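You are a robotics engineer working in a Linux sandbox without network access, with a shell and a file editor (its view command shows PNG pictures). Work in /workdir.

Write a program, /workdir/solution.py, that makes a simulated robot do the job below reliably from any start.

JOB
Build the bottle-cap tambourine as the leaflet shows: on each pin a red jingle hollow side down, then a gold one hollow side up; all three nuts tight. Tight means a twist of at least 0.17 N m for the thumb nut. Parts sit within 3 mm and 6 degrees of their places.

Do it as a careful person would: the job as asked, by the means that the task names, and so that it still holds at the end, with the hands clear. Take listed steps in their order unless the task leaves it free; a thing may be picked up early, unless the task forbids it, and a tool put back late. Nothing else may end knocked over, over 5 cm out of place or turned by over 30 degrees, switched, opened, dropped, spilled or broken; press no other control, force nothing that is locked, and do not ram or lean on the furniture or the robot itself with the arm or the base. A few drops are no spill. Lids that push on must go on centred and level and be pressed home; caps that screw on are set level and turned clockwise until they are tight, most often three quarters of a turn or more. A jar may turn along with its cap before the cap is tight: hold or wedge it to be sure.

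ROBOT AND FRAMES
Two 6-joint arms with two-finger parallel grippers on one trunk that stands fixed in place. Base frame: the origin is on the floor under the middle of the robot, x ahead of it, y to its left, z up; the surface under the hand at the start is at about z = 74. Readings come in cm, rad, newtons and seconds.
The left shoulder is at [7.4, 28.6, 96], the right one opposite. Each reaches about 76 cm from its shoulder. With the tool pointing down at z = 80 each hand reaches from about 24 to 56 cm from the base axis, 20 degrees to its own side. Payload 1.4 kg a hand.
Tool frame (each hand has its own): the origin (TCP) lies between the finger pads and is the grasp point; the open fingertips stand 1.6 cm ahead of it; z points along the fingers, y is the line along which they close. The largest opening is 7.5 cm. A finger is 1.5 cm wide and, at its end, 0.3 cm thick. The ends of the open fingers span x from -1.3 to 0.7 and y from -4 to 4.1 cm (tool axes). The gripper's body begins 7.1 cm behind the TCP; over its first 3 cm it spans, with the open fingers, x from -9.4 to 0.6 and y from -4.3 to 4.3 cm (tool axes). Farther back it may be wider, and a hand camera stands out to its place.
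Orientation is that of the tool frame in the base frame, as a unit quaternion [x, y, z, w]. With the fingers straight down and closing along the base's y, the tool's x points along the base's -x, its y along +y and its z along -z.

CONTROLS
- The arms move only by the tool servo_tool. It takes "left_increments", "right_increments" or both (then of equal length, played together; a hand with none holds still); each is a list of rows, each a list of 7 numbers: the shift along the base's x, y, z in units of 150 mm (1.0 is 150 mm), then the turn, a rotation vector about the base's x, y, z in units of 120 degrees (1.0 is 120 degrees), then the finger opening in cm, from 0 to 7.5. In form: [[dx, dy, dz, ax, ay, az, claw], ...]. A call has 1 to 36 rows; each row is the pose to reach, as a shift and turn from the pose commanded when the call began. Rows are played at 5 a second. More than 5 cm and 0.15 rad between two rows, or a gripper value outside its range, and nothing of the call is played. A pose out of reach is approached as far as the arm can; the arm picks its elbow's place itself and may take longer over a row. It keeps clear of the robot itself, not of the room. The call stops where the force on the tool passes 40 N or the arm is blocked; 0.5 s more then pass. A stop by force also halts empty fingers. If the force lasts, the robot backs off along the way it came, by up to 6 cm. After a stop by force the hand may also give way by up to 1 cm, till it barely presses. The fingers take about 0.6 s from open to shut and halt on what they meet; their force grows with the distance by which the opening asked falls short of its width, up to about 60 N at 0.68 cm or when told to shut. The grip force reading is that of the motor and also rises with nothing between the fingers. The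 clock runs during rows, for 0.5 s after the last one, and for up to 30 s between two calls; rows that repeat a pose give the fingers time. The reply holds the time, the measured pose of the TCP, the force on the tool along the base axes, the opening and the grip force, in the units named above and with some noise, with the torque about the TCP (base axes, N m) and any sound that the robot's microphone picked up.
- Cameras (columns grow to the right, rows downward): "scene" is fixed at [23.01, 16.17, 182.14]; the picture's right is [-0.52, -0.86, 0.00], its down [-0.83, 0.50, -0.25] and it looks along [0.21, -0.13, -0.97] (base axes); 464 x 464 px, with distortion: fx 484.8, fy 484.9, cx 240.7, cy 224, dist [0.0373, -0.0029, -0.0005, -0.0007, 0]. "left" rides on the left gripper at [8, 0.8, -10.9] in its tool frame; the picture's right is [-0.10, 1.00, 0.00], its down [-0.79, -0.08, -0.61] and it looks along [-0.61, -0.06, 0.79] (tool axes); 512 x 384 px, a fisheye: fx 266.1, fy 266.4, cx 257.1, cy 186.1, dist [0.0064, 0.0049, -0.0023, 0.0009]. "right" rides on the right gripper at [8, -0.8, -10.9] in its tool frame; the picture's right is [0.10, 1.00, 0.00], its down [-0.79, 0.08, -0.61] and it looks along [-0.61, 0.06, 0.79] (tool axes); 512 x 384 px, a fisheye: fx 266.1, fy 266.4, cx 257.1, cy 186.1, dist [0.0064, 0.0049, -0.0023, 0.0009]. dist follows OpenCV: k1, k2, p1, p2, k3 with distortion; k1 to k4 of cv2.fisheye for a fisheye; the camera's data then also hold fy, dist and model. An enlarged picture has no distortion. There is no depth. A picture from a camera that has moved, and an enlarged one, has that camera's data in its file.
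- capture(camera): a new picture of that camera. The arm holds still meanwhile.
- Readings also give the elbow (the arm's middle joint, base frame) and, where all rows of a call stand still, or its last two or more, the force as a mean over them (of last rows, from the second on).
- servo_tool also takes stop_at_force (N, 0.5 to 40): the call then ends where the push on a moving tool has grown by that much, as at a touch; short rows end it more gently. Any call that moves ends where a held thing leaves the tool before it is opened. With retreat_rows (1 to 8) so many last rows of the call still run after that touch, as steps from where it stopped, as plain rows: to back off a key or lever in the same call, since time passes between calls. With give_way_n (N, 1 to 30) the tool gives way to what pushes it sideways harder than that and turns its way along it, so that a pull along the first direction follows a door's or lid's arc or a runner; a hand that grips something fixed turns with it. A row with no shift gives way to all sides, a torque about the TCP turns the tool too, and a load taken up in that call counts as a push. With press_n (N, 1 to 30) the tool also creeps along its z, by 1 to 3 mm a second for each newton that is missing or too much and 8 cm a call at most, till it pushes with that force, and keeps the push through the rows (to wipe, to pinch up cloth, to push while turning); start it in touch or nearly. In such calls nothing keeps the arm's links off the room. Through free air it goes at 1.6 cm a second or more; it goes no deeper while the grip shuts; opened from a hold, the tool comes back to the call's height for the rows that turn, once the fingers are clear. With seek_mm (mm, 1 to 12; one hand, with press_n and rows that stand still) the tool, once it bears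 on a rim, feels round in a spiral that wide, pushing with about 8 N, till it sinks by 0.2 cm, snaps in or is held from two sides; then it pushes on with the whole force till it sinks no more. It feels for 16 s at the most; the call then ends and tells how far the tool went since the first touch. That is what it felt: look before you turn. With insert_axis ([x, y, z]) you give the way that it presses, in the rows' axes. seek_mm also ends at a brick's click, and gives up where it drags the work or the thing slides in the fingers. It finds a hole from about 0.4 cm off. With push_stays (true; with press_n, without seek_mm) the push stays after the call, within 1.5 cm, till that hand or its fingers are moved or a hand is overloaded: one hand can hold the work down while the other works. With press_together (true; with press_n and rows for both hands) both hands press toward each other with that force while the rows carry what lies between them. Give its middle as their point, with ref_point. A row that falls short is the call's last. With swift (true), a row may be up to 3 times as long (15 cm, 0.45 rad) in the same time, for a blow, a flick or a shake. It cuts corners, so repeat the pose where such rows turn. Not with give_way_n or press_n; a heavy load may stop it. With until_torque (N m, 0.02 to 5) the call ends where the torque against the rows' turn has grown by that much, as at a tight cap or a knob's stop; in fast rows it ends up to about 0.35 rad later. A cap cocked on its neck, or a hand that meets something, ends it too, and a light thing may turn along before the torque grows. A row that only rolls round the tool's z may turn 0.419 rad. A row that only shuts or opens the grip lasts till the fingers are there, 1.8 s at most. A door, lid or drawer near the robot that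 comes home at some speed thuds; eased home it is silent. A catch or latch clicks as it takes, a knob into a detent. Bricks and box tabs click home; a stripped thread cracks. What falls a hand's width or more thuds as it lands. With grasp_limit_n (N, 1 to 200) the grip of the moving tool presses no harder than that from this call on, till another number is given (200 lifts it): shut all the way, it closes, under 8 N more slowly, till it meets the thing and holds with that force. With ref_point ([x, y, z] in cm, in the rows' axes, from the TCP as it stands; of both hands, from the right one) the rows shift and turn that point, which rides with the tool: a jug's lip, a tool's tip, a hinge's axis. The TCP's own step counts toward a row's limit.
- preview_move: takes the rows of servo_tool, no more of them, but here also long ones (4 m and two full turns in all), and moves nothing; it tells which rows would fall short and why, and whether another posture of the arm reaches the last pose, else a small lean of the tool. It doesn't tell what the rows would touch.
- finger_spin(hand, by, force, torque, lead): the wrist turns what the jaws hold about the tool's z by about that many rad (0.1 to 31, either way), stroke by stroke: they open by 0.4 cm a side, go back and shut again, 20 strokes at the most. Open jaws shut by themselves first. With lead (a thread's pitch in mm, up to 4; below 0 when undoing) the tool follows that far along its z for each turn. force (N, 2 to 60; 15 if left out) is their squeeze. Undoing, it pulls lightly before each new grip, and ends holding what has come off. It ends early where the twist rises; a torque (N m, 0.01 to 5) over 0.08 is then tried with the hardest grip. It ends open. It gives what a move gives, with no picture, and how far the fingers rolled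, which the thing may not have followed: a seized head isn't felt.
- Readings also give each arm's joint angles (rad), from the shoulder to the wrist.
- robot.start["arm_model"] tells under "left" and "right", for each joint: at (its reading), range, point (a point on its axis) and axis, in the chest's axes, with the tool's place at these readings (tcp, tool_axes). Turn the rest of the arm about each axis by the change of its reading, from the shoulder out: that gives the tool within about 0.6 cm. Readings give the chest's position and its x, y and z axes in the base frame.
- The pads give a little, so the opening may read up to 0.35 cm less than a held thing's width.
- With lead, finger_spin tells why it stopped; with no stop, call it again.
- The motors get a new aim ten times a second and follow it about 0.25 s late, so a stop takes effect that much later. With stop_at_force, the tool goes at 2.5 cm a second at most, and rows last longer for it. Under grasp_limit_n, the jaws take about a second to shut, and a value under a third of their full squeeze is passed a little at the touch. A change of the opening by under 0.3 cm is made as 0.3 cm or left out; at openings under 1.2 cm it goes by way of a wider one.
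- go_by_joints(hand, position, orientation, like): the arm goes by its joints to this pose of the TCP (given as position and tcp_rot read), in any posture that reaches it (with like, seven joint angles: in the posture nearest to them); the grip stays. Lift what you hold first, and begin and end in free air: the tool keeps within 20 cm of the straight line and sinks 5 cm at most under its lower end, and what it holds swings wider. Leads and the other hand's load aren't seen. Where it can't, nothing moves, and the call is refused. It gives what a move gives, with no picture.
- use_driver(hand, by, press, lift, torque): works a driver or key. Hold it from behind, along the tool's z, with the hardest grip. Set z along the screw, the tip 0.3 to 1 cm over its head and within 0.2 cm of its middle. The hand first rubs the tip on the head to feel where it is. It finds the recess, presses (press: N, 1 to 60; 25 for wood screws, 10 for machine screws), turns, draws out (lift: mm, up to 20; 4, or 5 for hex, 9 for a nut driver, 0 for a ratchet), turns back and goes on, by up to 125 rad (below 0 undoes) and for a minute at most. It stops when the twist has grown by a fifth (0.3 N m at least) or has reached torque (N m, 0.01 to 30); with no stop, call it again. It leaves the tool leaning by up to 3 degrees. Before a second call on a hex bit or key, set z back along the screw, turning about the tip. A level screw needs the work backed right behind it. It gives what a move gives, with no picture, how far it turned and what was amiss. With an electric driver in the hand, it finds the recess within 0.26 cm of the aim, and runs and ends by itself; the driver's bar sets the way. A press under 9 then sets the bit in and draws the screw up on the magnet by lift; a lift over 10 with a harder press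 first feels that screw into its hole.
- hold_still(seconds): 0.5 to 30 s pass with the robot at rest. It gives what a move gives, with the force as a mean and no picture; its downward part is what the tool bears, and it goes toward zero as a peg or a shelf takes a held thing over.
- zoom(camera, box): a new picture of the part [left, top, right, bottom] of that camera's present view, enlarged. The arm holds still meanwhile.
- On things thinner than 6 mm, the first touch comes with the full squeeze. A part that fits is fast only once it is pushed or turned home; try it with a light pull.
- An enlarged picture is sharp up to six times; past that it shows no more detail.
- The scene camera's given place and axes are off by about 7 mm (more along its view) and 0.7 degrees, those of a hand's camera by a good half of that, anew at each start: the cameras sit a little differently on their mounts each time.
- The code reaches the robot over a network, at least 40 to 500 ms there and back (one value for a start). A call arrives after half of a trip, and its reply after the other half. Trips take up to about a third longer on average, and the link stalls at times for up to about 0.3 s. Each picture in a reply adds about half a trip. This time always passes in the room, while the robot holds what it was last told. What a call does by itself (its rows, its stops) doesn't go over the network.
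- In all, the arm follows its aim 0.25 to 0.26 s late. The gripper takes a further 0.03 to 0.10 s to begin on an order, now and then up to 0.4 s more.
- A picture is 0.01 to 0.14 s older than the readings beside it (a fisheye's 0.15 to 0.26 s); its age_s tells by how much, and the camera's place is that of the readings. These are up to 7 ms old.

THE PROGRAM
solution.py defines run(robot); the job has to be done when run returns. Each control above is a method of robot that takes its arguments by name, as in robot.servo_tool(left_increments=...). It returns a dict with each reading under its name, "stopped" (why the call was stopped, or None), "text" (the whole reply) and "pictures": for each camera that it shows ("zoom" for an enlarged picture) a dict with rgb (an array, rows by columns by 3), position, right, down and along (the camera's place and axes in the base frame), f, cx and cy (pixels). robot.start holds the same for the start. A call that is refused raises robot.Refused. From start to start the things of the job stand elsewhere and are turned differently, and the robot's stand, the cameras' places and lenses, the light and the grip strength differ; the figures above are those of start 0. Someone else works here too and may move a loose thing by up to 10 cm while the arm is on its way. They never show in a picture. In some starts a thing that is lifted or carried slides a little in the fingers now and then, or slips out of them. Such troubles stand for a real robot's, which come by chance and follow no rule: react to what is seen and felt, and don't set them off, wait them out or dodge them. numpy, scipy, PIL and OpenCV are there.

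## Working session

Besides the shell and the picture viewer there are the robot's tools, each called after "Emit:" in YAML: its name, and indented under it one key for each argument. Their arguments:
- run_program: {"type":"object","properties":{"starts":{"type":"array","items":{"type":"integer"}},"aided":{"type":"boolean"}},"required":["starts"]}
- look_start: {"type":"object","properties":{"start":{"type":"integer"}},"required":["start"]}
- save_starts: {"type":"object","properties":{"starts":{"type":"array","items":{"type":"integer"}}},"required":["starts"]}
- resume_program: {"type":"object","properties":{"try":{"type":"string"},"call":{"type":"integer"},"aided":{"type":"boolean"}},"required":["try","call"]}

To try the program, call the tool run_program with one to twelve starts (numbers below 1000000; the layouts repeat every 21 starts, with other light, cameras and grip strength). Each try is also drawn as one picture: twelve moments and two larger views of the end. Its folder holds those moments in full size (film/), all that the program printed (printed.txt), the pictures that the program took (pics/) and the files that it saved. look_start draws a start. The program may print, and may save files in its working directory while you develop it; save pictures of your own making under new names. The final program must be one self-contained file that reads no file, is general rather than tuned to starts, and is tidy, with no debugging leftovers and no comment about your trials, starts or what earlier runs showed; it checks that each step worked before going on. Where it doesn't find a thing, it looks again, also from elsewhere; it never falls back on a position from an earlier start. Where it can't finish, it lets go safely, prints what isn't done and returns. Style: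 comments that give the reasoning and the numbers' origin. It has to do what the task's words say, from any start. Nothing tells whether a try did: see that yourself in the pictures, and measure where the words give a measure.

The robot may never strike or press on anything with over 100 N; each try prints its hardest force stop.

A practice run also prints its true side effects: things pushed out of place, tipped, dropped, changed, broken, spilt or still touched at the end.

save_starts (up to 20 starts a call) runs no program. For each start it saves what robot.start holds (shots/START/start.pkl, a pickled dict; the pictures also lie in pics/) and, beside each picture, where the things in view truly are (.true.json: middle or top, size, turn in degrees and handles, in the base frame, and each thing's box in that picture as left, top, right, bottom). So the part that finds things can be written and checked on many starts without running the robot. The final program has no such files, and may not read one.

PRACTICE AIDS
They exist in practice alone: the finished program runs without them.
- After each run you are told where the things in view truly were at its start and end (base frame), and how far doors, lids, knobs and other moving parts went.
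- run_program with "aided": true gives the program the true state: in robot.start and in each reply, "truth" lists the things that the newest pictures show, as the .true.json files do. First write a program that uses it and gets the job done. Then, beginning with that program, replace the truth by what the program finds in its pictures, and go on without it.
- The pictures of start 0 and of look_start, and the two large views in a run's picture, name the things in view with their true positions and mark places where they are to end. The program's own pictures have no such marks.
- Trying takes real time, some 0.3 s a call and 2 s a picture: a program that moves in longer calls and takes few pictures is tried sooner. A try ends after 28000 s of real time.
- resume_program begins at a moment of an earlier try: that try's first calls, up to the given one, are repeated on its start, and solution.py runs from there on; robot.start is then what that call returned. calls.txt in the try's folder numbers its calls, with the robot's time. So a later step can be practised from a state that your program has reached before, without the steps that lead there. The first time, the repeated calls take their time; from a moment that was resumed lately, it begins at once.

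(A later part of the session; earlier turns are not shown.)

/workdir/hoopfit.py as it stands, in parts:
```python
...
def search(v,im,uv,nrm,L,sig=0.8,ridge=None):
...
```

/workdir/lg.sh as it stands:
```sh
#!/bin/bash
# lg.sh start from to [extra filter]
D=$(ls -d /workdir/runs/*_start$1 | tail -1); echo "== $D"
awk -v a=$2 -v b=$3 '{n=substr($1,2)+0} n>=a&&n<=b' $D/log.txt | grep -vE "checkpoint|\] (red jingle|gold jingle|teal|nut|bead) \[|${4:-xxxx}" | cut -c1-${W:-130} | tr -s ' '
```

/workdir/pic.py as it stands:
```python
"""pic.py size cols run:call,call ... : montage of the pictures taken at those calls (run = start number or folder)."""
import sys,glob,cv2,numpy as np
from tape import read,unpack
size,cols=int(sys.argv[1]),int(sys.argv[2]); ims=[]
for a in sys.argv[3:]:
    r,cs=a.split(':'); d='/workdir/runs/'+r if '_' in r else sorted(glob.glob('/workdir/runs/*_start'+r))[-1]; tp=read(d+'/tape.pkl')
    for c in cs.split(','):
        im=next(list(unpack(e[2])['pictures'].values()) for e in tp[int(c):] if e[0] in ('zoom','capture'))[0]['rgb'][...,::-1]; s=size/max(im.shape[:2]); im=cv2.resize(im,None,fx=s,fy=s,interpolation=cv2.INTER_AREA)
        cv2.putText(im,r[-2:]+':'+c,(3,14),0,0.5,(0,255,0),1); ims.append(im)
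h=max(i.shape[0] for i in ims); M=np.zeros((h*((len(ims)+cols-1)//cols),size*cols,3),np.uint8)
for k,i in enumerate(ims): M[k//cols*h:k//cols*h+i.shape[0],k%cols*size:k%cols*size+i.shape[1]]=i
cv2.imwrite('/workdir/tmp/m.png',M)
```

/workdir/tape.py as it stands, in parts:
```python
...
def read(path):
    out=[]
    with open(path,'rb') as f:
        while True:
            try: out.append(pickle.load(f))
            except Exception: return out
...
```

```bash
cd /workdir && cat > tmp/tq.py <<'EOF'
import re,glob,sys
for d in sorted(glob.glob('/workdir/runs/028_*')+glob.glob('/workdir/runs/030_*')):
    seq=[];g=None
    for l in open(d+'/log.txt'):
        m=re.search(r'width ([\d.]+) ([\d.]+)',l)
        if m: g=m.group(2); new=True
        m=re.search(r'turns ([\d.]+) torque ([-\d.]+)',l)
        if m and float(m.group(1))>5.9:
            seq.append(('|' if new else '')+'%s:%s'%(m.group(1),m.group(2)[1:])); new=False
        m=re.search(r'TIGHT \d idle ([\d.]+)',l)
        if m: print(d[-3:],'grip',g,'idle',m.group(1),' '.join(seq[-7:])); seq=[]
EOF
./py tmp/tq.py; cat > tmp/snd.py <<'EOF'
import sys; sys.path.insert(0,'/workdir')
import glob,re,collections
from tape import read
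C=collections.Counter()
for d in sorted(glob.glob('/workdir/runs/030_*')):
    for i,e in enumerate(read(d+'/tape.pkl')):
        if isinstance(e[2],dict):
            for k in e[2]:
                if 'sound' in k or 'heard' in k: C[(d[-3:],i,str(e[2][k])[:80])]+=1
            for l in e[2].get('text','').split('\n'):
                if re.search('sound|heard|crack|thud|click',l): C[(d[-3:],i,l[:80])]+=1
print(list(C)[:40])
EOF
./py tmp/snd.py
```

```text
105 grip 35.4 idle 0.06 |5.93:.07 6.05:.10 |6.38:.17 6.49:.19 |6.72:.12 6.94:.43
105 grip 31.7 idle 0.05 |5.96:.07 6.05:.10 |6.38:.18 6.49:.20 |6.69:.25 6.83:.32 6.90:.38
105 grip 35.2 idle 0.07 |6.00:.09 6.05:.10 |6.41:.19 6.49:.18 |6.73:.34 6.80:.34 6.88:.37
106 grip 33.3 idle 0.09 |5.99:.08 6.05:.08 |6.43:.19 6.49:.19 |6.76:.31 6.86:.33 6.94:.42
106 grip 32.7 idle 0.08 |5.96:.06 6.05:.07 |6.41:.13 6.49:.18 |6.76:.31 6.85:.34 6.92:.41
106 grip 33.0 idle 0.06 |5.92:.10 6.05:.10 |6.37:.14 6.49:.15 |6.77:.29 6.86:.32 6.94:.36
107 grip 31.5 idle 0.06 |5.95:.07 6.05:.12 |6.37:.19 6.49:.22 |6.68:.33 6.75:.30 6.82:.36
107 grip 31.9 idle 0.07 |5.96:.13 6.05:.06 |6.37:.22 6.49:.20 |6.69:.26 6.84:.33 6.91:.41
107 grip 32.6 idle 0.09 |5.99:.08 6.05:.09 |6.43:.16 6.49:.18 |6.77:.29 6.90:.38 6.94:.45
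108 grip 33.1 idle 0.05 |5.95:.07 6.05:.08 |6.39:.17 6.49:.20 |6.69:.26 6.81:.34 6.88:.56
108 grip 34.0 idle 0.06 |5.95:.05 6.05:.09 |6.39:.20 6.49:.23 |6.67:.31 6.74:.35 6.81:.38
108 grip 34.1 idle 0.06 |5.91:.07 6.05:.06 |6.35:.12 6.49:.16 |6.76:.30 6.84:.09 6.92:.38
109 grip 33.2 idle 0.07 |5.92:.09 6.05:.10 |6.37:.16 6.49:.21 |6.71:.27 6.84:.40
109 grip 33.6 idle 0.07 |5.97:.07 6.05:.07 |6.42:.12 6.49:.19 |6.73:.30 6.83:.39
109 grip 33.1 idle 0.07 |5.97:.07 6.05:.08 |6.42:.14 6.49:.24 |6.67:.28 6.79:.33 6.86:.38
110 grip 33.5 idle 0.10 |5.99:.09 6.05:.09 |6.43:.17 6.49:.18 |6.79:.31 6.90:.39 6.94:.42
110 grip 33.2 idle 0.08 6.05:.09 |6.39:.14 6.49:.20 |6.73:.32 6.81:.32 6.89:.34 6.94:.53
110 grip 33.7 idle 0.09 |5.97:.09 6.05:.08 |6.42:.19 6.49:.19 |6.76:.33 6.84:.29 6.92:.40
111 grip 32.6 idle 0.08 |5.92:.12 6.05:.06 |6.37:.13 6.49:.19 |6.75:.18 6.94:.39
111 grip 32.4 idle 0.09 |6.00:.13 6.05:.09 |6.39:.17 6.49:.21 |6.73:.32 6.83:.41
111 grip 31.8 idle 0.06 |5.95:.08 6.05:.06 |6.39:.14 6.49:.19 |6.72:.25 6.86:.36
112 grip 32.7 idle 0.06 |5.93:.04 6.05:.07 |6.38:.15 6.49:.19 |6.72:.27 6.84:.36
112 grip 32.6 idle 0.09 |5.99:.05 6.05:.08 |6.43:.22 6.49:.19 |6.72:.29 6.85:.36 6.92:.41
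112 grip 32.7 idle 0.09 |5.97:.09 6.05:.07 |6.42:.16 6.49:.16 |6.80:.28 6.94:.40
113 grip 34.3 idle 0.08 |5.97:.06 6.05:.12 |6.39:.20 6.49:.21 |6.72:.32 6.80:.30 6.88:.38
113 grip 33.6 idle 0.09 |5.99:.08 6.05:.11 |6.42:.16 6.49:.25 |6.68:.31 6.79:.34 6.86:.54
113 grip 31.3 idle 0.09 |6.00:.10 6.05:.08 |6.43:.22 6.49:.21 |6.72:.27 6.88:.33 6.94:.39
114 grip 31.8 idle 0.06 |5.95:.10 6.05:.05 |6.39:.13 6.49:.18 |6.73:.24 6.89:.38
114 grip 32.0 idle 0.07 |5.99:.06 6.05:.10 |6.41:.19 6.49:.20 |6.72:.29 6.83:.37
114 grip 31.1 idle 0.07 |5.97:.07 6.05:.08 |6.42:.16 6.49:.18 |6.75:.29 6.85:.31 6.93:.37
115 grip 31.1 idle 0.09 |6.21:.13 |6.55:.22 6.56:.32 |6.65:.09 6.74:.35 6.81:.35 6.89:.40
116 grip 31.9 idle 0.09 |5.93:.12 6.05:.08 |6.38:.16 6.49:.24 |6.69:.27 6.85:.39
116 grip 32.0 idle 0.08 |6.00:.12 6.05:.13 |6.38:.17 6.49:.20 |6.73:.25 6.90:.40
116 grip 32.5 idle 0.09 |5.99:.11 6.05:.14 |6.38:.18 6.49:.17 |6.77:.29 6.90:.33 6.94:.39
117 grip 31.4 idle 0.08 |6.00:.08 6.05:.08 |6.45:.20 6.49:.21 |6.72:.32 6.80:.31 6.88:.39
117 grip 31.1 idle 0.09 |5.99:.12 6.05:.11 |6.41:.20 6.49:.21 |6.73:.24 6.93:.38 6.94:.56
117 grip 30.3 idle 0.08 |5.99:.07 6.05:.09 |6.43:.17 6.49:.21 |6.72:.23 6.92:.41
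118 grip 32.9 idle 0.07 |5.97:.10 6.05:.13 |6.37:.17 6.49:.25 |6.65:.09 6.81:.42
118 grip 32.6 idle 0.11 |5.96:.08 6.05:.12 |6.41:.18 6.49:.20 |6.77:.30 6.92:.49
118 grip 33.1 idle 0.08 6.05:.07 |6.42:.14 6.49:.22 |6.71:.28 6.84:.36 6.91:.37 6.94:.41
119 grip 31.1 idle 0.08 |5.99:.09 6.05:.08 |6.43:.15 6.49:.20 |6.73:.25 6.90:.40
119 grip 31.4 idle 0.07 |6.00:.09 6.05:.08 |6.42:.15 6.49:.18 |6.75:.26 6.89:.41
119 grip 31.1 idle 0.06 |5.97:.05 6.05:.08 |6.42:.11 6.49:.20 |6.71:.26 6.84:.29 6.93:.36
120 grip 32.7 idle 0.06 |6.00:.09 6.05:.09 |6.41:.18 6.49:.22 |6.68:.23 6.85:.35 6.92:.42
120 grip 32.7 idle 0.06 |5.96:.06 6.05:.08 |6.41:.17 6.49:.21 |6.69:.24 6.85:.36
120 grip 33.0 idle 0.06 |5.96:.07 6.05:.11 |6.38:.16 6.49:.20 |6.71:.27 6.83:.33 6.90:.39
121 grip 32.8 idle 0.08 |6.00:.08 6.05:.11 |6.41:.18 6.49:.22 |6.71:.32 6.79:.39
121 grip 34.3 idle 0.10 |6.00:.09 6.05:.09 |6.45:.25 6.49:.20 |6.69:.30 6.83:.42
121 grip 33.7 idle 0.09 6.49:.20 |6.73:.34 6.80:.26 6.88:.35 6.94:.38 |7.01:.32 7.08:.62
122 grip 35.4 idle 0.10 |5.95:.11 6.05:.09 |6.39:.17 6.49:.18 |6.79:.36 6.86:.40
122 grip 35.0 idle 0.08 |5.96:.09 6.05:.12 |6.39:.18 6.49:.22 |6.71:.30 6.81:.37 6.88:.61
122 grip 31.4 idle 0.07 |6.20:.13 6.21:.14 |6.51:.21 6.56:.23 |6.74:.23 6.91:.39
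124 grip 35.6 idle 0.07 |6.00:.08 6.05:.03 |6.43:.20 6.49:.20 |6.72:.31 6.80:.32 6.87:.53
124 grip 31.8 idle 0.07 6.05:.06 |6.42:.18 6.49:.16 |6.75:.13 6.94:.35 |7.01:.31 7.08:.48
124 grip 35.5 idle 0.07 |5.97:.03 6.05:.06 |6.42:.13 6.49:.20 |6.72:.33 6.79:.30 6.86:.37
125 grip 29.3 idle 0.10 |6.00:.14 6.05:.12 |6.35:.15 6.49:.17 |6.89:.36 6.96:.51
129 grip 33.0 idle 0.07 |5.97:.09 6.05:.06 |6.42:.16 6.49:.19 |6.73:.28 6.85:.37
129 grip 34.1 idle 0.05 |5.97:.06 6.05:.10 |6.38:.14 6.49:.17 |6.73:0.02 6.94:.38
129 grip 34.5 idle 0.07 |6.00:.09 6.05:.06 |6.42:.17 6.49:.16 |6.76:.07 6.94:.37
130 grip 32.6 idle 0.09 |6.00:.07 6.05:.08 |6.45:.20 6.49:.24 |6.69:.32 6.79:.34 6.86:.41
130 grip 33.0 idle 0.07 |6.21:.08 |6.56:.26 |6.70:.21 6.85:.38
130 grip 32.8 idle 0.07 |5.95:.09 6.05:.09 |6.39:.16 6.49:.17 |6.76:.28 6.88:.32 6.94:.39
136 grip 31.8 idle 0.07 |6.19:.17 6.21:.15 |6.47:.19 6.56:.22 |6.76:.27 6.89:.38
136 grip 35.1 idle 0.07 |6.00:.14 6.05:.13 |6.35:.17 6.49:.22 |6.69:.33 6.76:.33 6.84:.39
136 grip 30.8 idle 0.07 |5.96:.09 6.05:.05 |6.41:.16 6.49:.17 |6.76:.29 6.86:.34 6.94:.41
[]
```

```bash
cd /workdir && cat > tmp/calls.py <<'EOF'
import sys; sys.path.insert(0,'/workdir')
import numpy as np, glob
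from tape import read
np.set_printoptions(precision=2,suppress=True,linewidth=200)
d=sorted(glob.glob('/workdir/runs/*_start'+sys.argv[1]))[-1] if '_' not in sys.argv[1] else '/workdir/runs/'+sys.argv[1]
tp=read(d+'/tape.pkl')
for i in range(int(sys.argv[2]),int(sys.argv[3])+1):
    n,kw,r=tp[i]
    if isinstance(r,str): print(i,n,'REFUSED',r); continue
    if n=='preview_move': print(i,n); continue
    h=[k[0] for k in kw if 'incre' in k]
    rows=next((v for k,v in kw.items() if 'incre' in k),None)
    x='' if rows is None else '%s %d rows d=%s r=%s o=%.1f'%(h[0],len(rows),np.array(rows[-1][:3])*15,np.array(rows[-1][3:6])*2.094,rows[-1][6])
    out=[i,n[:5],x]
    for s in (sys.argv[4:] or ['left','right']):
        if s+'_position' in r: out+=[s[0].upper(),np.array(r[s+'_position']),'F',np.array(r[s+'_force']).round(0),'w',r[s+'_width'],r[s+'_grip_force']]
    print(*out,(r.get('stopped') or '')[:70])
EOF
./py tmp/calls.py 123 489 510 left; ./py tmp/calls.py 123 626 634 left
```

```text
489 servo r 3 rows d=[-0.66  0.41 -0.74] r=[-0.    0.    0.01] o=4.8 L [50.95  4.38 79.46] F [-2.  1.  6.] w 0.0 38.9 
490 servo r 1 rows d=[0. 0. 0.] r=[0. 0. 0.] o=0.0 L [50.96  4.37 79.46] F [-1.  1.  6.] w 0.0 38.4 
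491 servo r 4 rows d=[ 0.28 -0.79 -0.36] r=[-0.01  0.01 -0.48] o=0.0 L [50.97  4.37 79.46] F [-1.  2.  6.] w 0.0 38.5 
492 servo r 4 rows d=[-0.06 -0.16 -0.03] r=[-0.   -0.01 -0.45] o=0.0 L [50.98  4.32 79.61] F [0. 2. 2.] w 0.0 38.8 stopped in row 4 (right hand): the held thing left the tool; the comma
493 servo l 6 rows d=[ 1.08 -0.61 10.77] r=[-0.05 -0.07 -0.01] o=0.0 L [52.08  3.96 88.06] F [-0. -0. -3.] w 0.0 38.7 
494 servo r 2 rows d=[0.   0.   5.01] r=[0. 0. 0.] o=0.0 L [51.91  4.02 88.11] F [-2.  1. -4.] w 0.0 38.1 
495 servo r 1 rows d=[0.   0.   1.24] r=[0. 0. 0.] o=0.0 L [51.92  4.02 88.13] F [-2.  0. -3.] w 0.0 38.6 
496 go_by  L [51.92  4.01 88.16] F [-2. -0. -4.] w 0.0 38.5 
497 servo r 13 rows d=[ -9.74 -31.01  10.64] r=[ 0.03 -0.14 -1.35] o=0.0 L [51.97  3.99 88.23] F [ 1. -0. -3.] w 0.0 37.9 
498 servo l 20 rows d=[-20.3   30.06   7.92] r=[0.72 0.31 0.14] o=7.5 L [31.8  33.75 98.05] F [-4.  0. -1.] w 7.46 0.0 
499 captu  
500 servo l 12 rows d=[ 4.03  0.81 -0.05] r=[ 0.07 -0.34  0.  ] o=7.5 L [35.74 34.56 97.92] F [-2. -1. -3.] w 7.46 0.0 
501 captu  
502 servo l 12 rows d=[ 9.41 -2.04  0.01] r=[ 0.04 -0.27 -0.1 ] o=7.5 L [45.   32.6  97.88] F [-4.  0. -3.] w 7.46 0.0 
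503 captu  
504 servo l 14 rows d=[ -2.41 -17.03  -0.05] r=[ 0.    0.   -0.45] o=7.5 L [42.76 15.53 97.95] F [-4.  1. -3.] w 7.46 0.0 
505 captu  
506 servo l 14 rows d=[-15.39  -4.29  -0.09] r=[ 0.22  0.37 -0.34] o=7.5 L [27.38 11.23 97.74] F [-2.  1. -1.] w 7.46 0.0 
507 captu  
508 servo l 13 rows d=[ 3.4  10.03 -0.01] r=[0.12 0.22 0.4 ] o=7.5 L [30.1  19.67 98.88] F [-7.  2. -4.] w 7.46 0.1 
509 go_by  L [30.07 19.68 98.9 ] F [-2. -0. -1.] w 7.46 0.0 
510 servo l 14 rows d=[ 1.12 12.27 -3.92] r=[0.08 0.02 0.48] o=7.5 L [31.22 31.9  94.7 ] F [-0. -1. -0.] w 7.46 0.1 
626 servo r 1 rows d=[0. 0. 0.] r=[0. 0. 0.] o=0.0 L [49.64  4.63 79.42] F [-8.  4.  8.] w 0.0 34.9 
627 servo r 12 rows d=[ 0.46 -0.25  1.95] r=[ 0.04 -0.03 -2.53] o=0.0 L [49.69  4.39 79.62] F [-1.  0.  1.] w 0.0 34.2 stopped in row 9 (right hand): the held thing left the tool; the comma
628 servo l 6 rows d=[ 0.78 -0.54 10.95] r=[-0.06 -0.05 -0.  ] o=0.0 L [50.4   4.16 88.28] F [-1.  0. -4.] w 0.0 34.3 
629 servo r 2 rows d=[0.   0.   5.13] r=[0. 0. 0.] o=0.0 L [50.24  4.21 88.34] F [ 1. -1. -3.] w 0.0 34.4 
630 servo r 1 rows d=[0.   0.   1.51] r=[0. 0. 0.] o=0.0 L [50.25  4.2  88.36] F [ 1.  0. -3.] w 0.0 34.5 
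631 go_by  L [50.26  4.2  88.38] F [ 1. -0. -4.] w 0.0 34.6 
632 servo r 11 rows d=[-10.68 -29.1   10.16] r=[ 0.02 -0.13 -0.84] o=0.0 L [50.29  4.18 88.46] F [ 0. -1. -4.] w 0.0 34.7 
633 servo l 19 rows d=[-18.8   27.46   7.97] r=[0.74 0.25 0.03] o=7.5 L [32.1  31.56 99.01] F [5. 1. 1.] w 7.46 0.0 
634 go_by  L [32.08 31.55 99.  ] F [-1.  0.  0.] w 7.46 0.1 
```

```bash
cd /workdir && W=170 ./lg.sh 125 343 372; W=170 ./lg.sh 125 528 545;  W=170 ./lg.sh 125 603 670 | grep -v "jingle\|    bead"; ./py pic.py 400 4 125:362,363,537,538,621,622,624,667
```

```text
== /workdir/runs/030_start125
[343] hoop [-0.1 0.05 0.3 ] [-0.24 0.4 0.28] share 0.81 margin 1.0
[343] TEST flip
[349] turn over [ 30. -12.5 74. ] right roll 1.5
[349] nut from [28.82 -3.7 74. ] right lean 0.9 roll 0.5 t 548.8
[351] found nut 1 [0.43 0.42 0.01] share 0.95
[353] grip off [ 0.18 -0.01 0.18]
[354] grip off [-0.03 -0. -0.03]
[355] width 2.38 19.0
[361] stand up right 0.8 roll 1.5 -0.35 [ 30. -12.5 74. ]
[363] lying [ 0.21 0. -0.1 ] [ 0.54 -0.84 -0. ] share 0.65
[365] grip off [-0. -0.07 0.02]
[366] width 2.24 19.7
[368] ARM stopped in row 1 (right hand): the held thing left the tool; the commanded pose is now the measured one []
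[368] TROUBLE ['a nut'] stopped in row 1 (right hand): the held thing left the tool; the commanded pose is now the measured one 
== /workdir/runs/030_start125
[531] found nut 1 [-0.2 0.04 0.09] share 0.67
[533] width 2.27 33.0
[534] turns 6.35 torque 0.15 [ 0.03 -0.15 -0.2 ] 2.24 t 1172.1
[535] turns 6.49 torque 0.17 [ 0.07 -0.12 -0.2 ] 2.24 t 1174.1
[539] found nut 1 [-0.07 0.01 -0.01] share 0.69
[541] width 3.37 31.6
[541] TROUBLE ['tightening a nut'] the right fingers shut at 3.4 cm instead of 2.5 
== /workdir/runs/030_start125
[603] TIGHT 0 idle 0.10 t 1317.5
[606] hoop [ 0.01 -0.01 0.13] [ 0.65 0.48 -6.8 ] share 0.76 margin 1.0
[607] slide [0. 0.] 95 right share 1.0 t 1319.1
[609] hoop [-0.13 -0.01 0.1 ] [0.92 0.68 0.69] share 0.76 margin 1.0
[611] grip off [ 0.04 0.04 -0.02]
[612] width 3.5 28.8
[617] hoop [-0.07 -0.05 0.18] [0.18 0.55 0.4 ] share 0.76 margin 1.0
[618] nut from [ 30.15 -13.33 74. ] right lean 0.0 roll 0.0 t 1350.5
[620] found nut 0 [0.09 0.19 0. ] share 0.08
[621] lying [ 0.24 1.06 -0.25] [ 0.53 -0.85 -0.01] share 0.51
[623] stand up right -0.5 roll 1.5 0.65 [ 30. -15. 74.]
[625] lying [-0.16 0.15 -0.05] [ 0.8 0.6 -0. ] share 0.34
[625] TROUBLE ['a nut'] no nut is at [ 30. -13.] 
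[660] hoop [41.04 -1.24 74.9 ] 17
[660] bead [[33.0, 4.0, 74.0]]
[660] nut [[31.0, -31.0, 74.0], [30.0, -13.0, 74.0]]
[661] nut from [ 30.22 -12.92 74. ] right lean 0.1 roll 0.0 t 1444.4
[663] found nut 0 [0.72 0.28 0.01] share 0.08
[664] lying [ 0.18 0.67 -0.15] [ 0.53 -0.85 -0.01] share 0.55
[666] stand up right -0.5 roll 1.5 0.65 [ 30. -15. 74.]
[668] lying [ 0.64 0.21 -0.05] [-0.97 -0.26 -0. ] share 0.31
[668] TROUBLE ['a nut'] no nut is at [ 30. -13.] 
```

View /workdir/tmp/m.png

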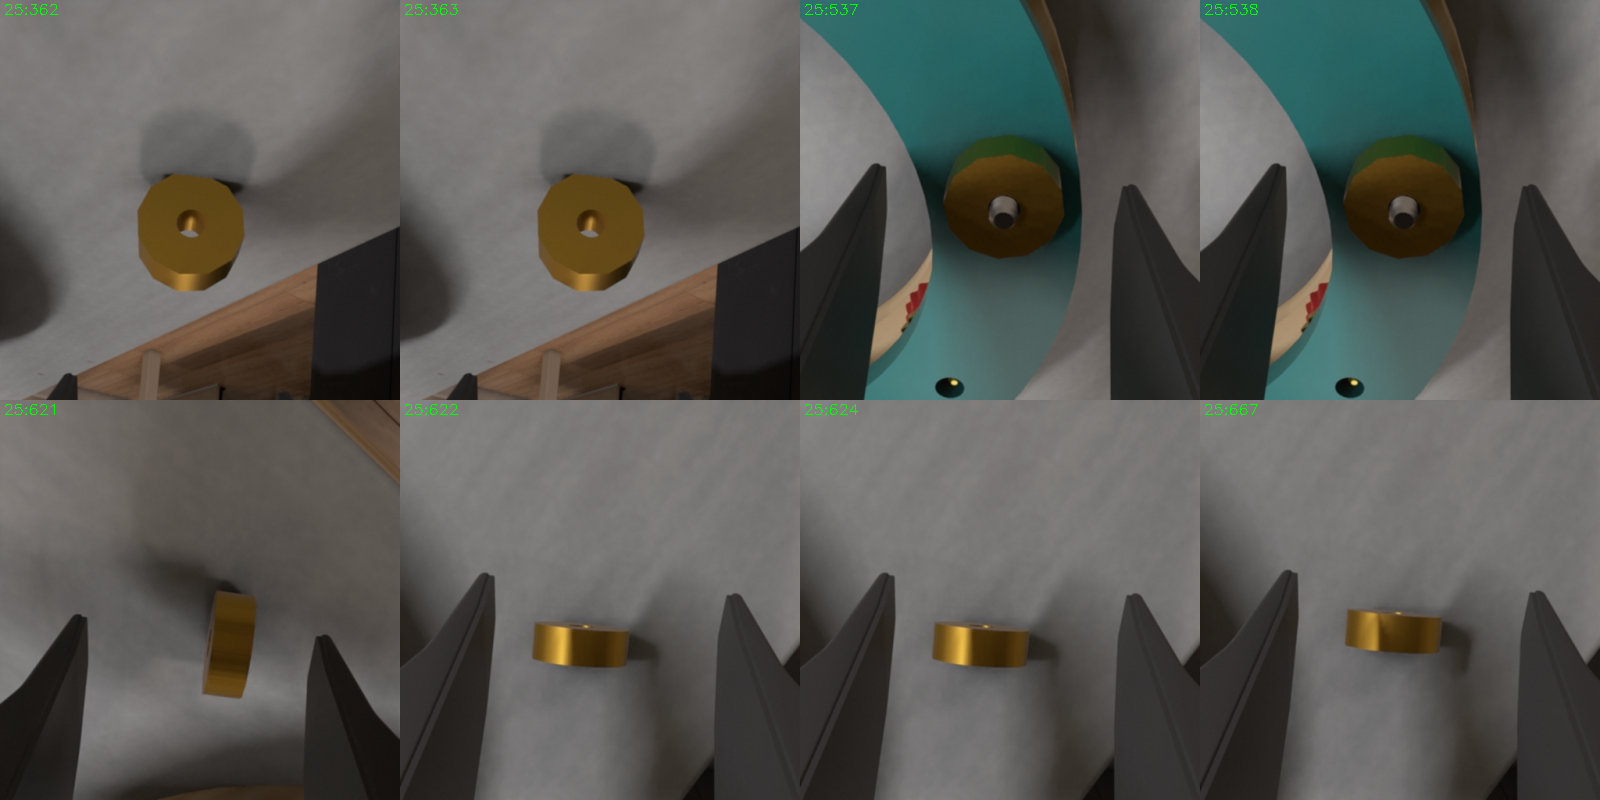

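```bash
cd /workdir && W=170 ./lg.sh 119 284 296;  W=170 ./lg.sh 119 328 364 | grep -v "jingle\|    bead"; W=170 ./lg.sh 120 255 306| grep -v "jingle"; ./py tmp/calls.py 120 264 273 left;  ./py tmp/calls.py 119 290 298 left
```

```text
== /workdir/runs/030_start119
[286] found bead 1 [ 0.07 -0.16 -0. ] share 0.88
[286] teal t 605.2
[288] teal [-0.06 -0.15 -0.04] 7.750000000000002 share 0.81 0.82
[290] teal [-0.19 -0.16 0.04] -0.24999999999999717 share 0.74 0.77
[292] grip off [ 0.18 -0.01 0.06]
[293] width 3.45 52.5
[295] ARM stopped in row 6 (left hand): the held thing left the tool; the commanded pose is now the measured one []
[295] TROUBLE ['the teal hoop'] stopped in row 6 (left hand): the held thing left the tool; the commanded pose is now the measured one 
== /workdir/runs/030_start119
[329] hoop [46.11 0.26 74.9 ] 37
[329] bead [[52.0, 5.0, 74.0]]
[329] nut [[51.0, -43.0, 74.0], [62.0, -42.0, 74.0], [70.0, -19.0, 74.0]]
[329] teal t 655.1
[332] teal [ 0.07 -0.11 -0.01] 4.75 share 0.81 0.82
[334] teal [-0.19 -0.16 -0.01] 0.25000000000000033 share 0.72 0.74
[336] grip off [-0.01 0.05 -0.04]
[337] width 3.45 52.9
[340] teal [ 0.02 -0.1 -0.11] -1.2499999999999987 share 0.73 0.75
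[340] held [ 0.15 0.03 -0.03] [-0.31 0.17 1.47]
[342] hoop [ 0.03 -0.26 0.27] [-0.3 0.07 0.3 ] share 0.24 margin 0.2
[342] teal [-0. -0. 0.01] 0.25000000000000033 share 0.76 0.78
[342] miss [-0.1 0.34 -0.07 0.39 -0.1 0.36] heights [0.27 0.2 0.16]
[344] hoop [0.07 0.01 0.28] [-0.23 0.09 0.36] share 0.24 margin 0.3
[344] teal [0. 0. 0.] 0.25000000000000033 share 0.76 0.78
[344] miss [-0.2 0.14 -0.22 0.19 -0.2 0.15] heights [0.43 0.41 0.35]
[349] hoop [-0.05 0.01 0.3 ] [-0.23 0.09 -0.01] share 0.23 margin 0.3
[349] teal [ 0. -0. 0.] 0.25000000000000033 share 0.76 0.78
[349] miss [0.04 0.03 0.07 0.06 0.05 0.04] heights [0.58 0.4 0.43]
[351] teal [-0. -0. -0.] -0.7500000000000042 share 0.72 0.73
[351] down [-1.45 -1.37 -1.54] [-1.46 -1.37 -1.54] [2.5, -1.1, -1.3]
[355] hoop [ 0.01 -0.07 0.34] [-0.82 0.46 -0.21] share 0.80 margin 1.0
[355] TEST flip
[357] turn over [ 37.5 -42.5 74. ] right roll 0.5
[357] nut from [ 50.71 -43.43 74. ] right lean 0.9 roll 0.0 t 699.0
[359] found nut 1 [-0.11 -0.17 -0.08] share 0.91
[361] grip off [-0.11 0.04 -0.15]
[362] width 2.36 20.7
[363] TROUBLE ['a nut'] the right arm cannot reach [ 38.3 -42.4 77.7] 
== /workdir/runs/030_start120
[255] held [ 0.09 -0.01 -0.08] [-0.25 -0.14 0.03] share 0.54
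[256] hoop [-0.17 -0.1 0.19] [ 0.21 0.19 -0.31] share 0.59 margin 0.5
[256] miss [[0.14 0.14]]
[258] hoop [-0.02 0.04 0.18] [0.25 0.27 0.03] share 0.62 margin 0.6
[258] aimed 3.0 s [[-0.03 -0.03]]
[259] down [ 0.04 -0. -0.94] [4.0, 3.0, 0.1]
[263] found bead 1 [ 0.03 0.06 -0.15] share 0.77
[264] bead from [31.38 15.18 74. ] left lean 0.0 roll 0.0 t 117.0
[266] found bead 1 [-0.22 -0.24 0.04] share 0.93
[268] grip off [-0.02 0.09 -0.12]
[269] ARM stopped in row 1 (left hand): the force on the tool passed its limit at 40 N (the readings are from after the stop); the commanded pose is now the measured o
[269] TROUBLE ['a bead'] stopped in row 1 (left hand): the force on the tool passed its limit at 40 N (the readings are from after the stop); the commanded pose is now th
[305] hoop [44.8 -5.46 74.9 ] 5
[305] bead [[31.0, 15.0, 74.0], [32.0, 28.0, 74.0], [44.0, -13.0, 74.0], [52.0, -5.0, 74.0], [51.0, -34.0, 74.0], [51.0, -39.0, 74.0], [51.0, -46.0, 74.0], [23.0, -14
[305] nut [[29.0, -12.0, 74.0], [36.0, -26.0, 74.0], [39.0, -17.0, 74.0]]
264 servo r 12 rows d=[-19.18 -26.91  11.74] r=[ 0.01 -0.03 -0.71] o=4.8 L [29.67 38.25 95.08] F [-0. -0. -1.] w 4.81 0.1 
265 servo l 19 rows d=[  0.96 -21.58 -14.69] r=[ 0.03  0.14 -0.82] o=4.8 L [30.59 16.59 80.34] F [-2.  1.  0.] w 4.81 0.1 
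266 zoom  
267 servo l 10 rows d=[-0.21 -0.23 -0.56] r=[ 0. -0.  0.] o=4.8 L [30.32 16.39 79.73] F [-0. -0.  0.] w 4.81 0.0 
268 servo l 11 rows d=[ 0.02 -0.01 -3.38] r=[-0. -0.  0.] o=4.8 L [30.38 16.44 76.31] F [ 1.  1. -1.] w 4.81 0.1 
269 servo l 1 rows d=[0. 0. 0.] r=[0. 0. 0.] o=0.0 L [30.54 16.39 76.53] F [-2.  0.  2.] w 1.81 18.4 stopped in row 1 (left hand): the force on the tool passed its limit a
270 servo l 1 rows d=[0. 0. 0.] r=[0. 0. 0.] o=3.8 L [30.51 16.36 76.53] F [-1.  1.  2.] w 3.8 0.1 
271 servo l 2 rows d=[0.   0.   8.76] r=[0. 0. 0.] o=3.8 L [31.25 16.06 84.31] F [-1.  1. -1.] w 3.8 0.0 
272 go_by  L [30.83 16.35 84.49] F [-1.  0.  0.] w 3.8 0.0 
273 servo l 17 rows d=[-2.13 19.44 11.24] r=[0.03 0.24 0.73] o=7.5 L [29.11 35.41 95.54] F [-1.  0.  1.] w 7.5 0.2 
290 captu  
291 servo l 11 rows d=[ 0.12 -0.16 -0.62] r=[-0.  0. -0.] o=6.0 L [54.84 36.06 79.09] F [-5. -0. -1.] w 5.97 0.1 
292 servo l 8 rows d=[ 0.01  0.   -1.99] r=[0. 0. 0.] o=6.0 L [54.93 36.05 77.21] F [ 2.  0. -0.] w 5.97 0.1 
293 servo l 1 rows d=[0. 0. 0.] r=[0. 0. 0.] o=0.0 L [54.9  36.07 77.21] F [-1.  0. -0.] w 3.45 52.5 
294 servo l 5 rows d=[0.6  0.1  3.32] r=[ 0.01 -0.03 -0.  ] o=0.0 L [54.41 35.95 78.15] F [-2. -1. -4.] w 3.45 53.1 
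295 servo l 6 rows d=[-1.06 -0.23  4.6 ] r=[-0.01  0.05  0.  ] o=0.0 L [54.13 35.93 84.42] F [-5. -1. -0.] w 0.0 38.0 stopped in row 6 (left hand): the held thing left the tool; the comman
296 go_by  L [54.11 35.94 84.43] F [-2. -0.  0.] w 0.0 37.0 
297 servo l 19 rows d=[-23.78  -0.47  10.8 ] r=[-0.19  0.14 -1.11] o=7.5 L [30.35 35.5  95.07] F [-0.  0. -0.] w 7.46 0.1 
298 captu  
```

```bash
cd /workdir && W=170 ./lg.sh 136 359 545 | grep -v "jingle\| bead"; W=170 ./lg.sh 118 332 343; ./py pic.py 400 4 136:388,389,449,450,511 118:338 119:292,359
```

```text
== /workdir/runs/030_start136
[359] TEST flipped
[360] slide [0. 0.] -34 left share 1.0 t 646.3
[362] hoop [-0.04 0.04 0.3 ] [-0.28 0.16 -0.07] share 0.82 margin 1.0
[364] grip off [ 0.15 -0.1 0.06]
[365] width 3.48 28.6
[370] hoop [-0.08 -0.18 0.29] [-0.35 0.1 -1.64] share 0.78 margin 1.0
[371] nut from [30. 20. 74.] left lean 0.0 roll 0.0 t 728.2
[373] found nut 1 [-0.3 0.32 0.15] share 0.77
[375] grip off [-0.04 -0.08 0.01]
[376] width 2.26 17.5
[377] to post 3 roll 0.0
[379] held [ 0.08 -0.11 -0.04] [ 0.07 -0.27 0. ] share 0.56
[380] hoop [0.1 0.05 0.36] [-0.55 0.39 -0.07] share 0.88 margin 0.0
[380] bolt [0.08 0.04 0. ] share 0.80
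[380] miss [[-0.15 -0.53]]
[384] hoop [-0.03 -0.03 0.39] [-0.46 0.35 0.23] share 0.88 margin 0.0
[384] bolt [-0.18 0.29 -0. ] share 0.47
[384] aimed 7.4 s [[ 0.17 -0.16]]
[387] hoop [-0.01 0.02 0.4 ] [-0.44 0.39 -0.08] share 0.89 margin 0.0
[387] bolt [-0.05 0.36 -0. ] share 0.33
[387] aimed 4.9 s [[ 0.15 -0.15]]
[389] hoop [ 0. -0.02 0.39] [-0.51 0.37 0.27] share 0.88 margin 0.0
[389] bolt [ 0.03 0.43 -0. ] share 0.17
[389] TROUBLE ['a nut'] the bolt's end is not in sight 
[429] hoop [36.48 4.63 74.9 ] 161
[429] nut [[56.0, -9.0, 74.0], [32.0, 20.0, 74.0], [30.0, -20.0, 74.0]]
[431] nut from [32.2 20.02 74. ] left lean 0.1 roll 0.0 t 800.5
[433] found nut 1 [-0.05 0.06 0.17] share 0.80
[435] grip off [-0.15 -0.05 -0.03]
[436] width 2.26 18.8
[437] to post 3 roll 0.0
[439] held [ 0.06 -0.06 -0.11] [ 0.27 0.46 -0.03] share 0.83
[440] hoop [ 0.02 -0.11 0.4 ] [-0.56 0.4 0.3 ] share 0.88 margin 0.0
[440] bolt [-0.14 0.23 -0. ] share 0.67
[440] miss [[ 0.14 -0.31]]
[442] hoop [ 0.01 -0. 0.38] [-0.51 0.36 0.01] share 0.88 margin 0.0
[442] bolt [-0.12 0.42 -0. ] share 0.43
[442] aimed 2.6 s [[ 0.16 -0.28]]
[450] hoop [0.02 0.01 0.39] [-0.5 0.29 0.02] share 0.86 margin 0.0
[450] bolt [ 0.21 0.22 -0. ] share 0.20
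[450] TROUBLE ['a nut'] the bolt's end is not in sight 
[491] hoop [36.47 4.63 74.9 ] 161
[491] nut [[56.0, -9.0, 74.0], [30.0, 20.0, 74.0], [30.0, -20.0, 74.0]]
[493] nut from [29.84 20.22 74. ] left lean 0.0 roll 0.0 t 917.4
[495] found nut 1 [-0.06 0. 0.14] share 0.80
[497] grip off [-0.22 0.05 -0.07]
[498] grip off [ 0.3 -0.1 0.09]
[499] width 2.26 17.4
[500] to post 3 roll 0.0
[502] held [ 0.04 0.02 -0.07] [ 0.09 -0.32 -0. ] share 0.56
[503] hoop [ 0.08 -0.11 0.38] [-0.49 0.38 0.26] share 0.89 margin 0.0
[503] bolt [-0.16 0.28 -0. ] share 0.47
[503] miss [[ 0.04 -0.21]]
[505] hoop [ 0.03 -0.03 0.37] [-0.44 0.32 -0.07] share 0.88 margin 0.0
[505] bolt [-0.07 0.42 -0. ] share 0.30
[505] aimed 2.6 s [[ 0.1 -0.18]]
[511] hoop [-0.01 0. 0.39] [-0.45 0.31 -0. ] share 0.87 margin 0.0
[511] bolt [ 0.05 0.48 -0. ] share 0.20
[511] TROUBLE ['a nut'] the bolt's end is not in sight 
== /workdir/runs/030_start118
[332] hoop [-0.18 0.13 0.05] [0.07 0.25 0.69] share 0.78 margin 1.0
[332] TEST flip
[336] turn over [30. 12.5 74. ] left roll -1.5
[336] nut from [33.69 9.85 74. ] left lean 0.9 roll 0.0 t 741.0
[338] found nut 1 [ 0.03 -0.01 -0.02] share 0.65
[340] grip off [-0.28 0.19 -0.18]
[341] grip off [ 0.35 -0.23 0.3 ]
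[342] width 0.0 38.0
[342] TROUBLE ['a nut'] the left fingers shut at 0.0 cm instead of 2.5 
```

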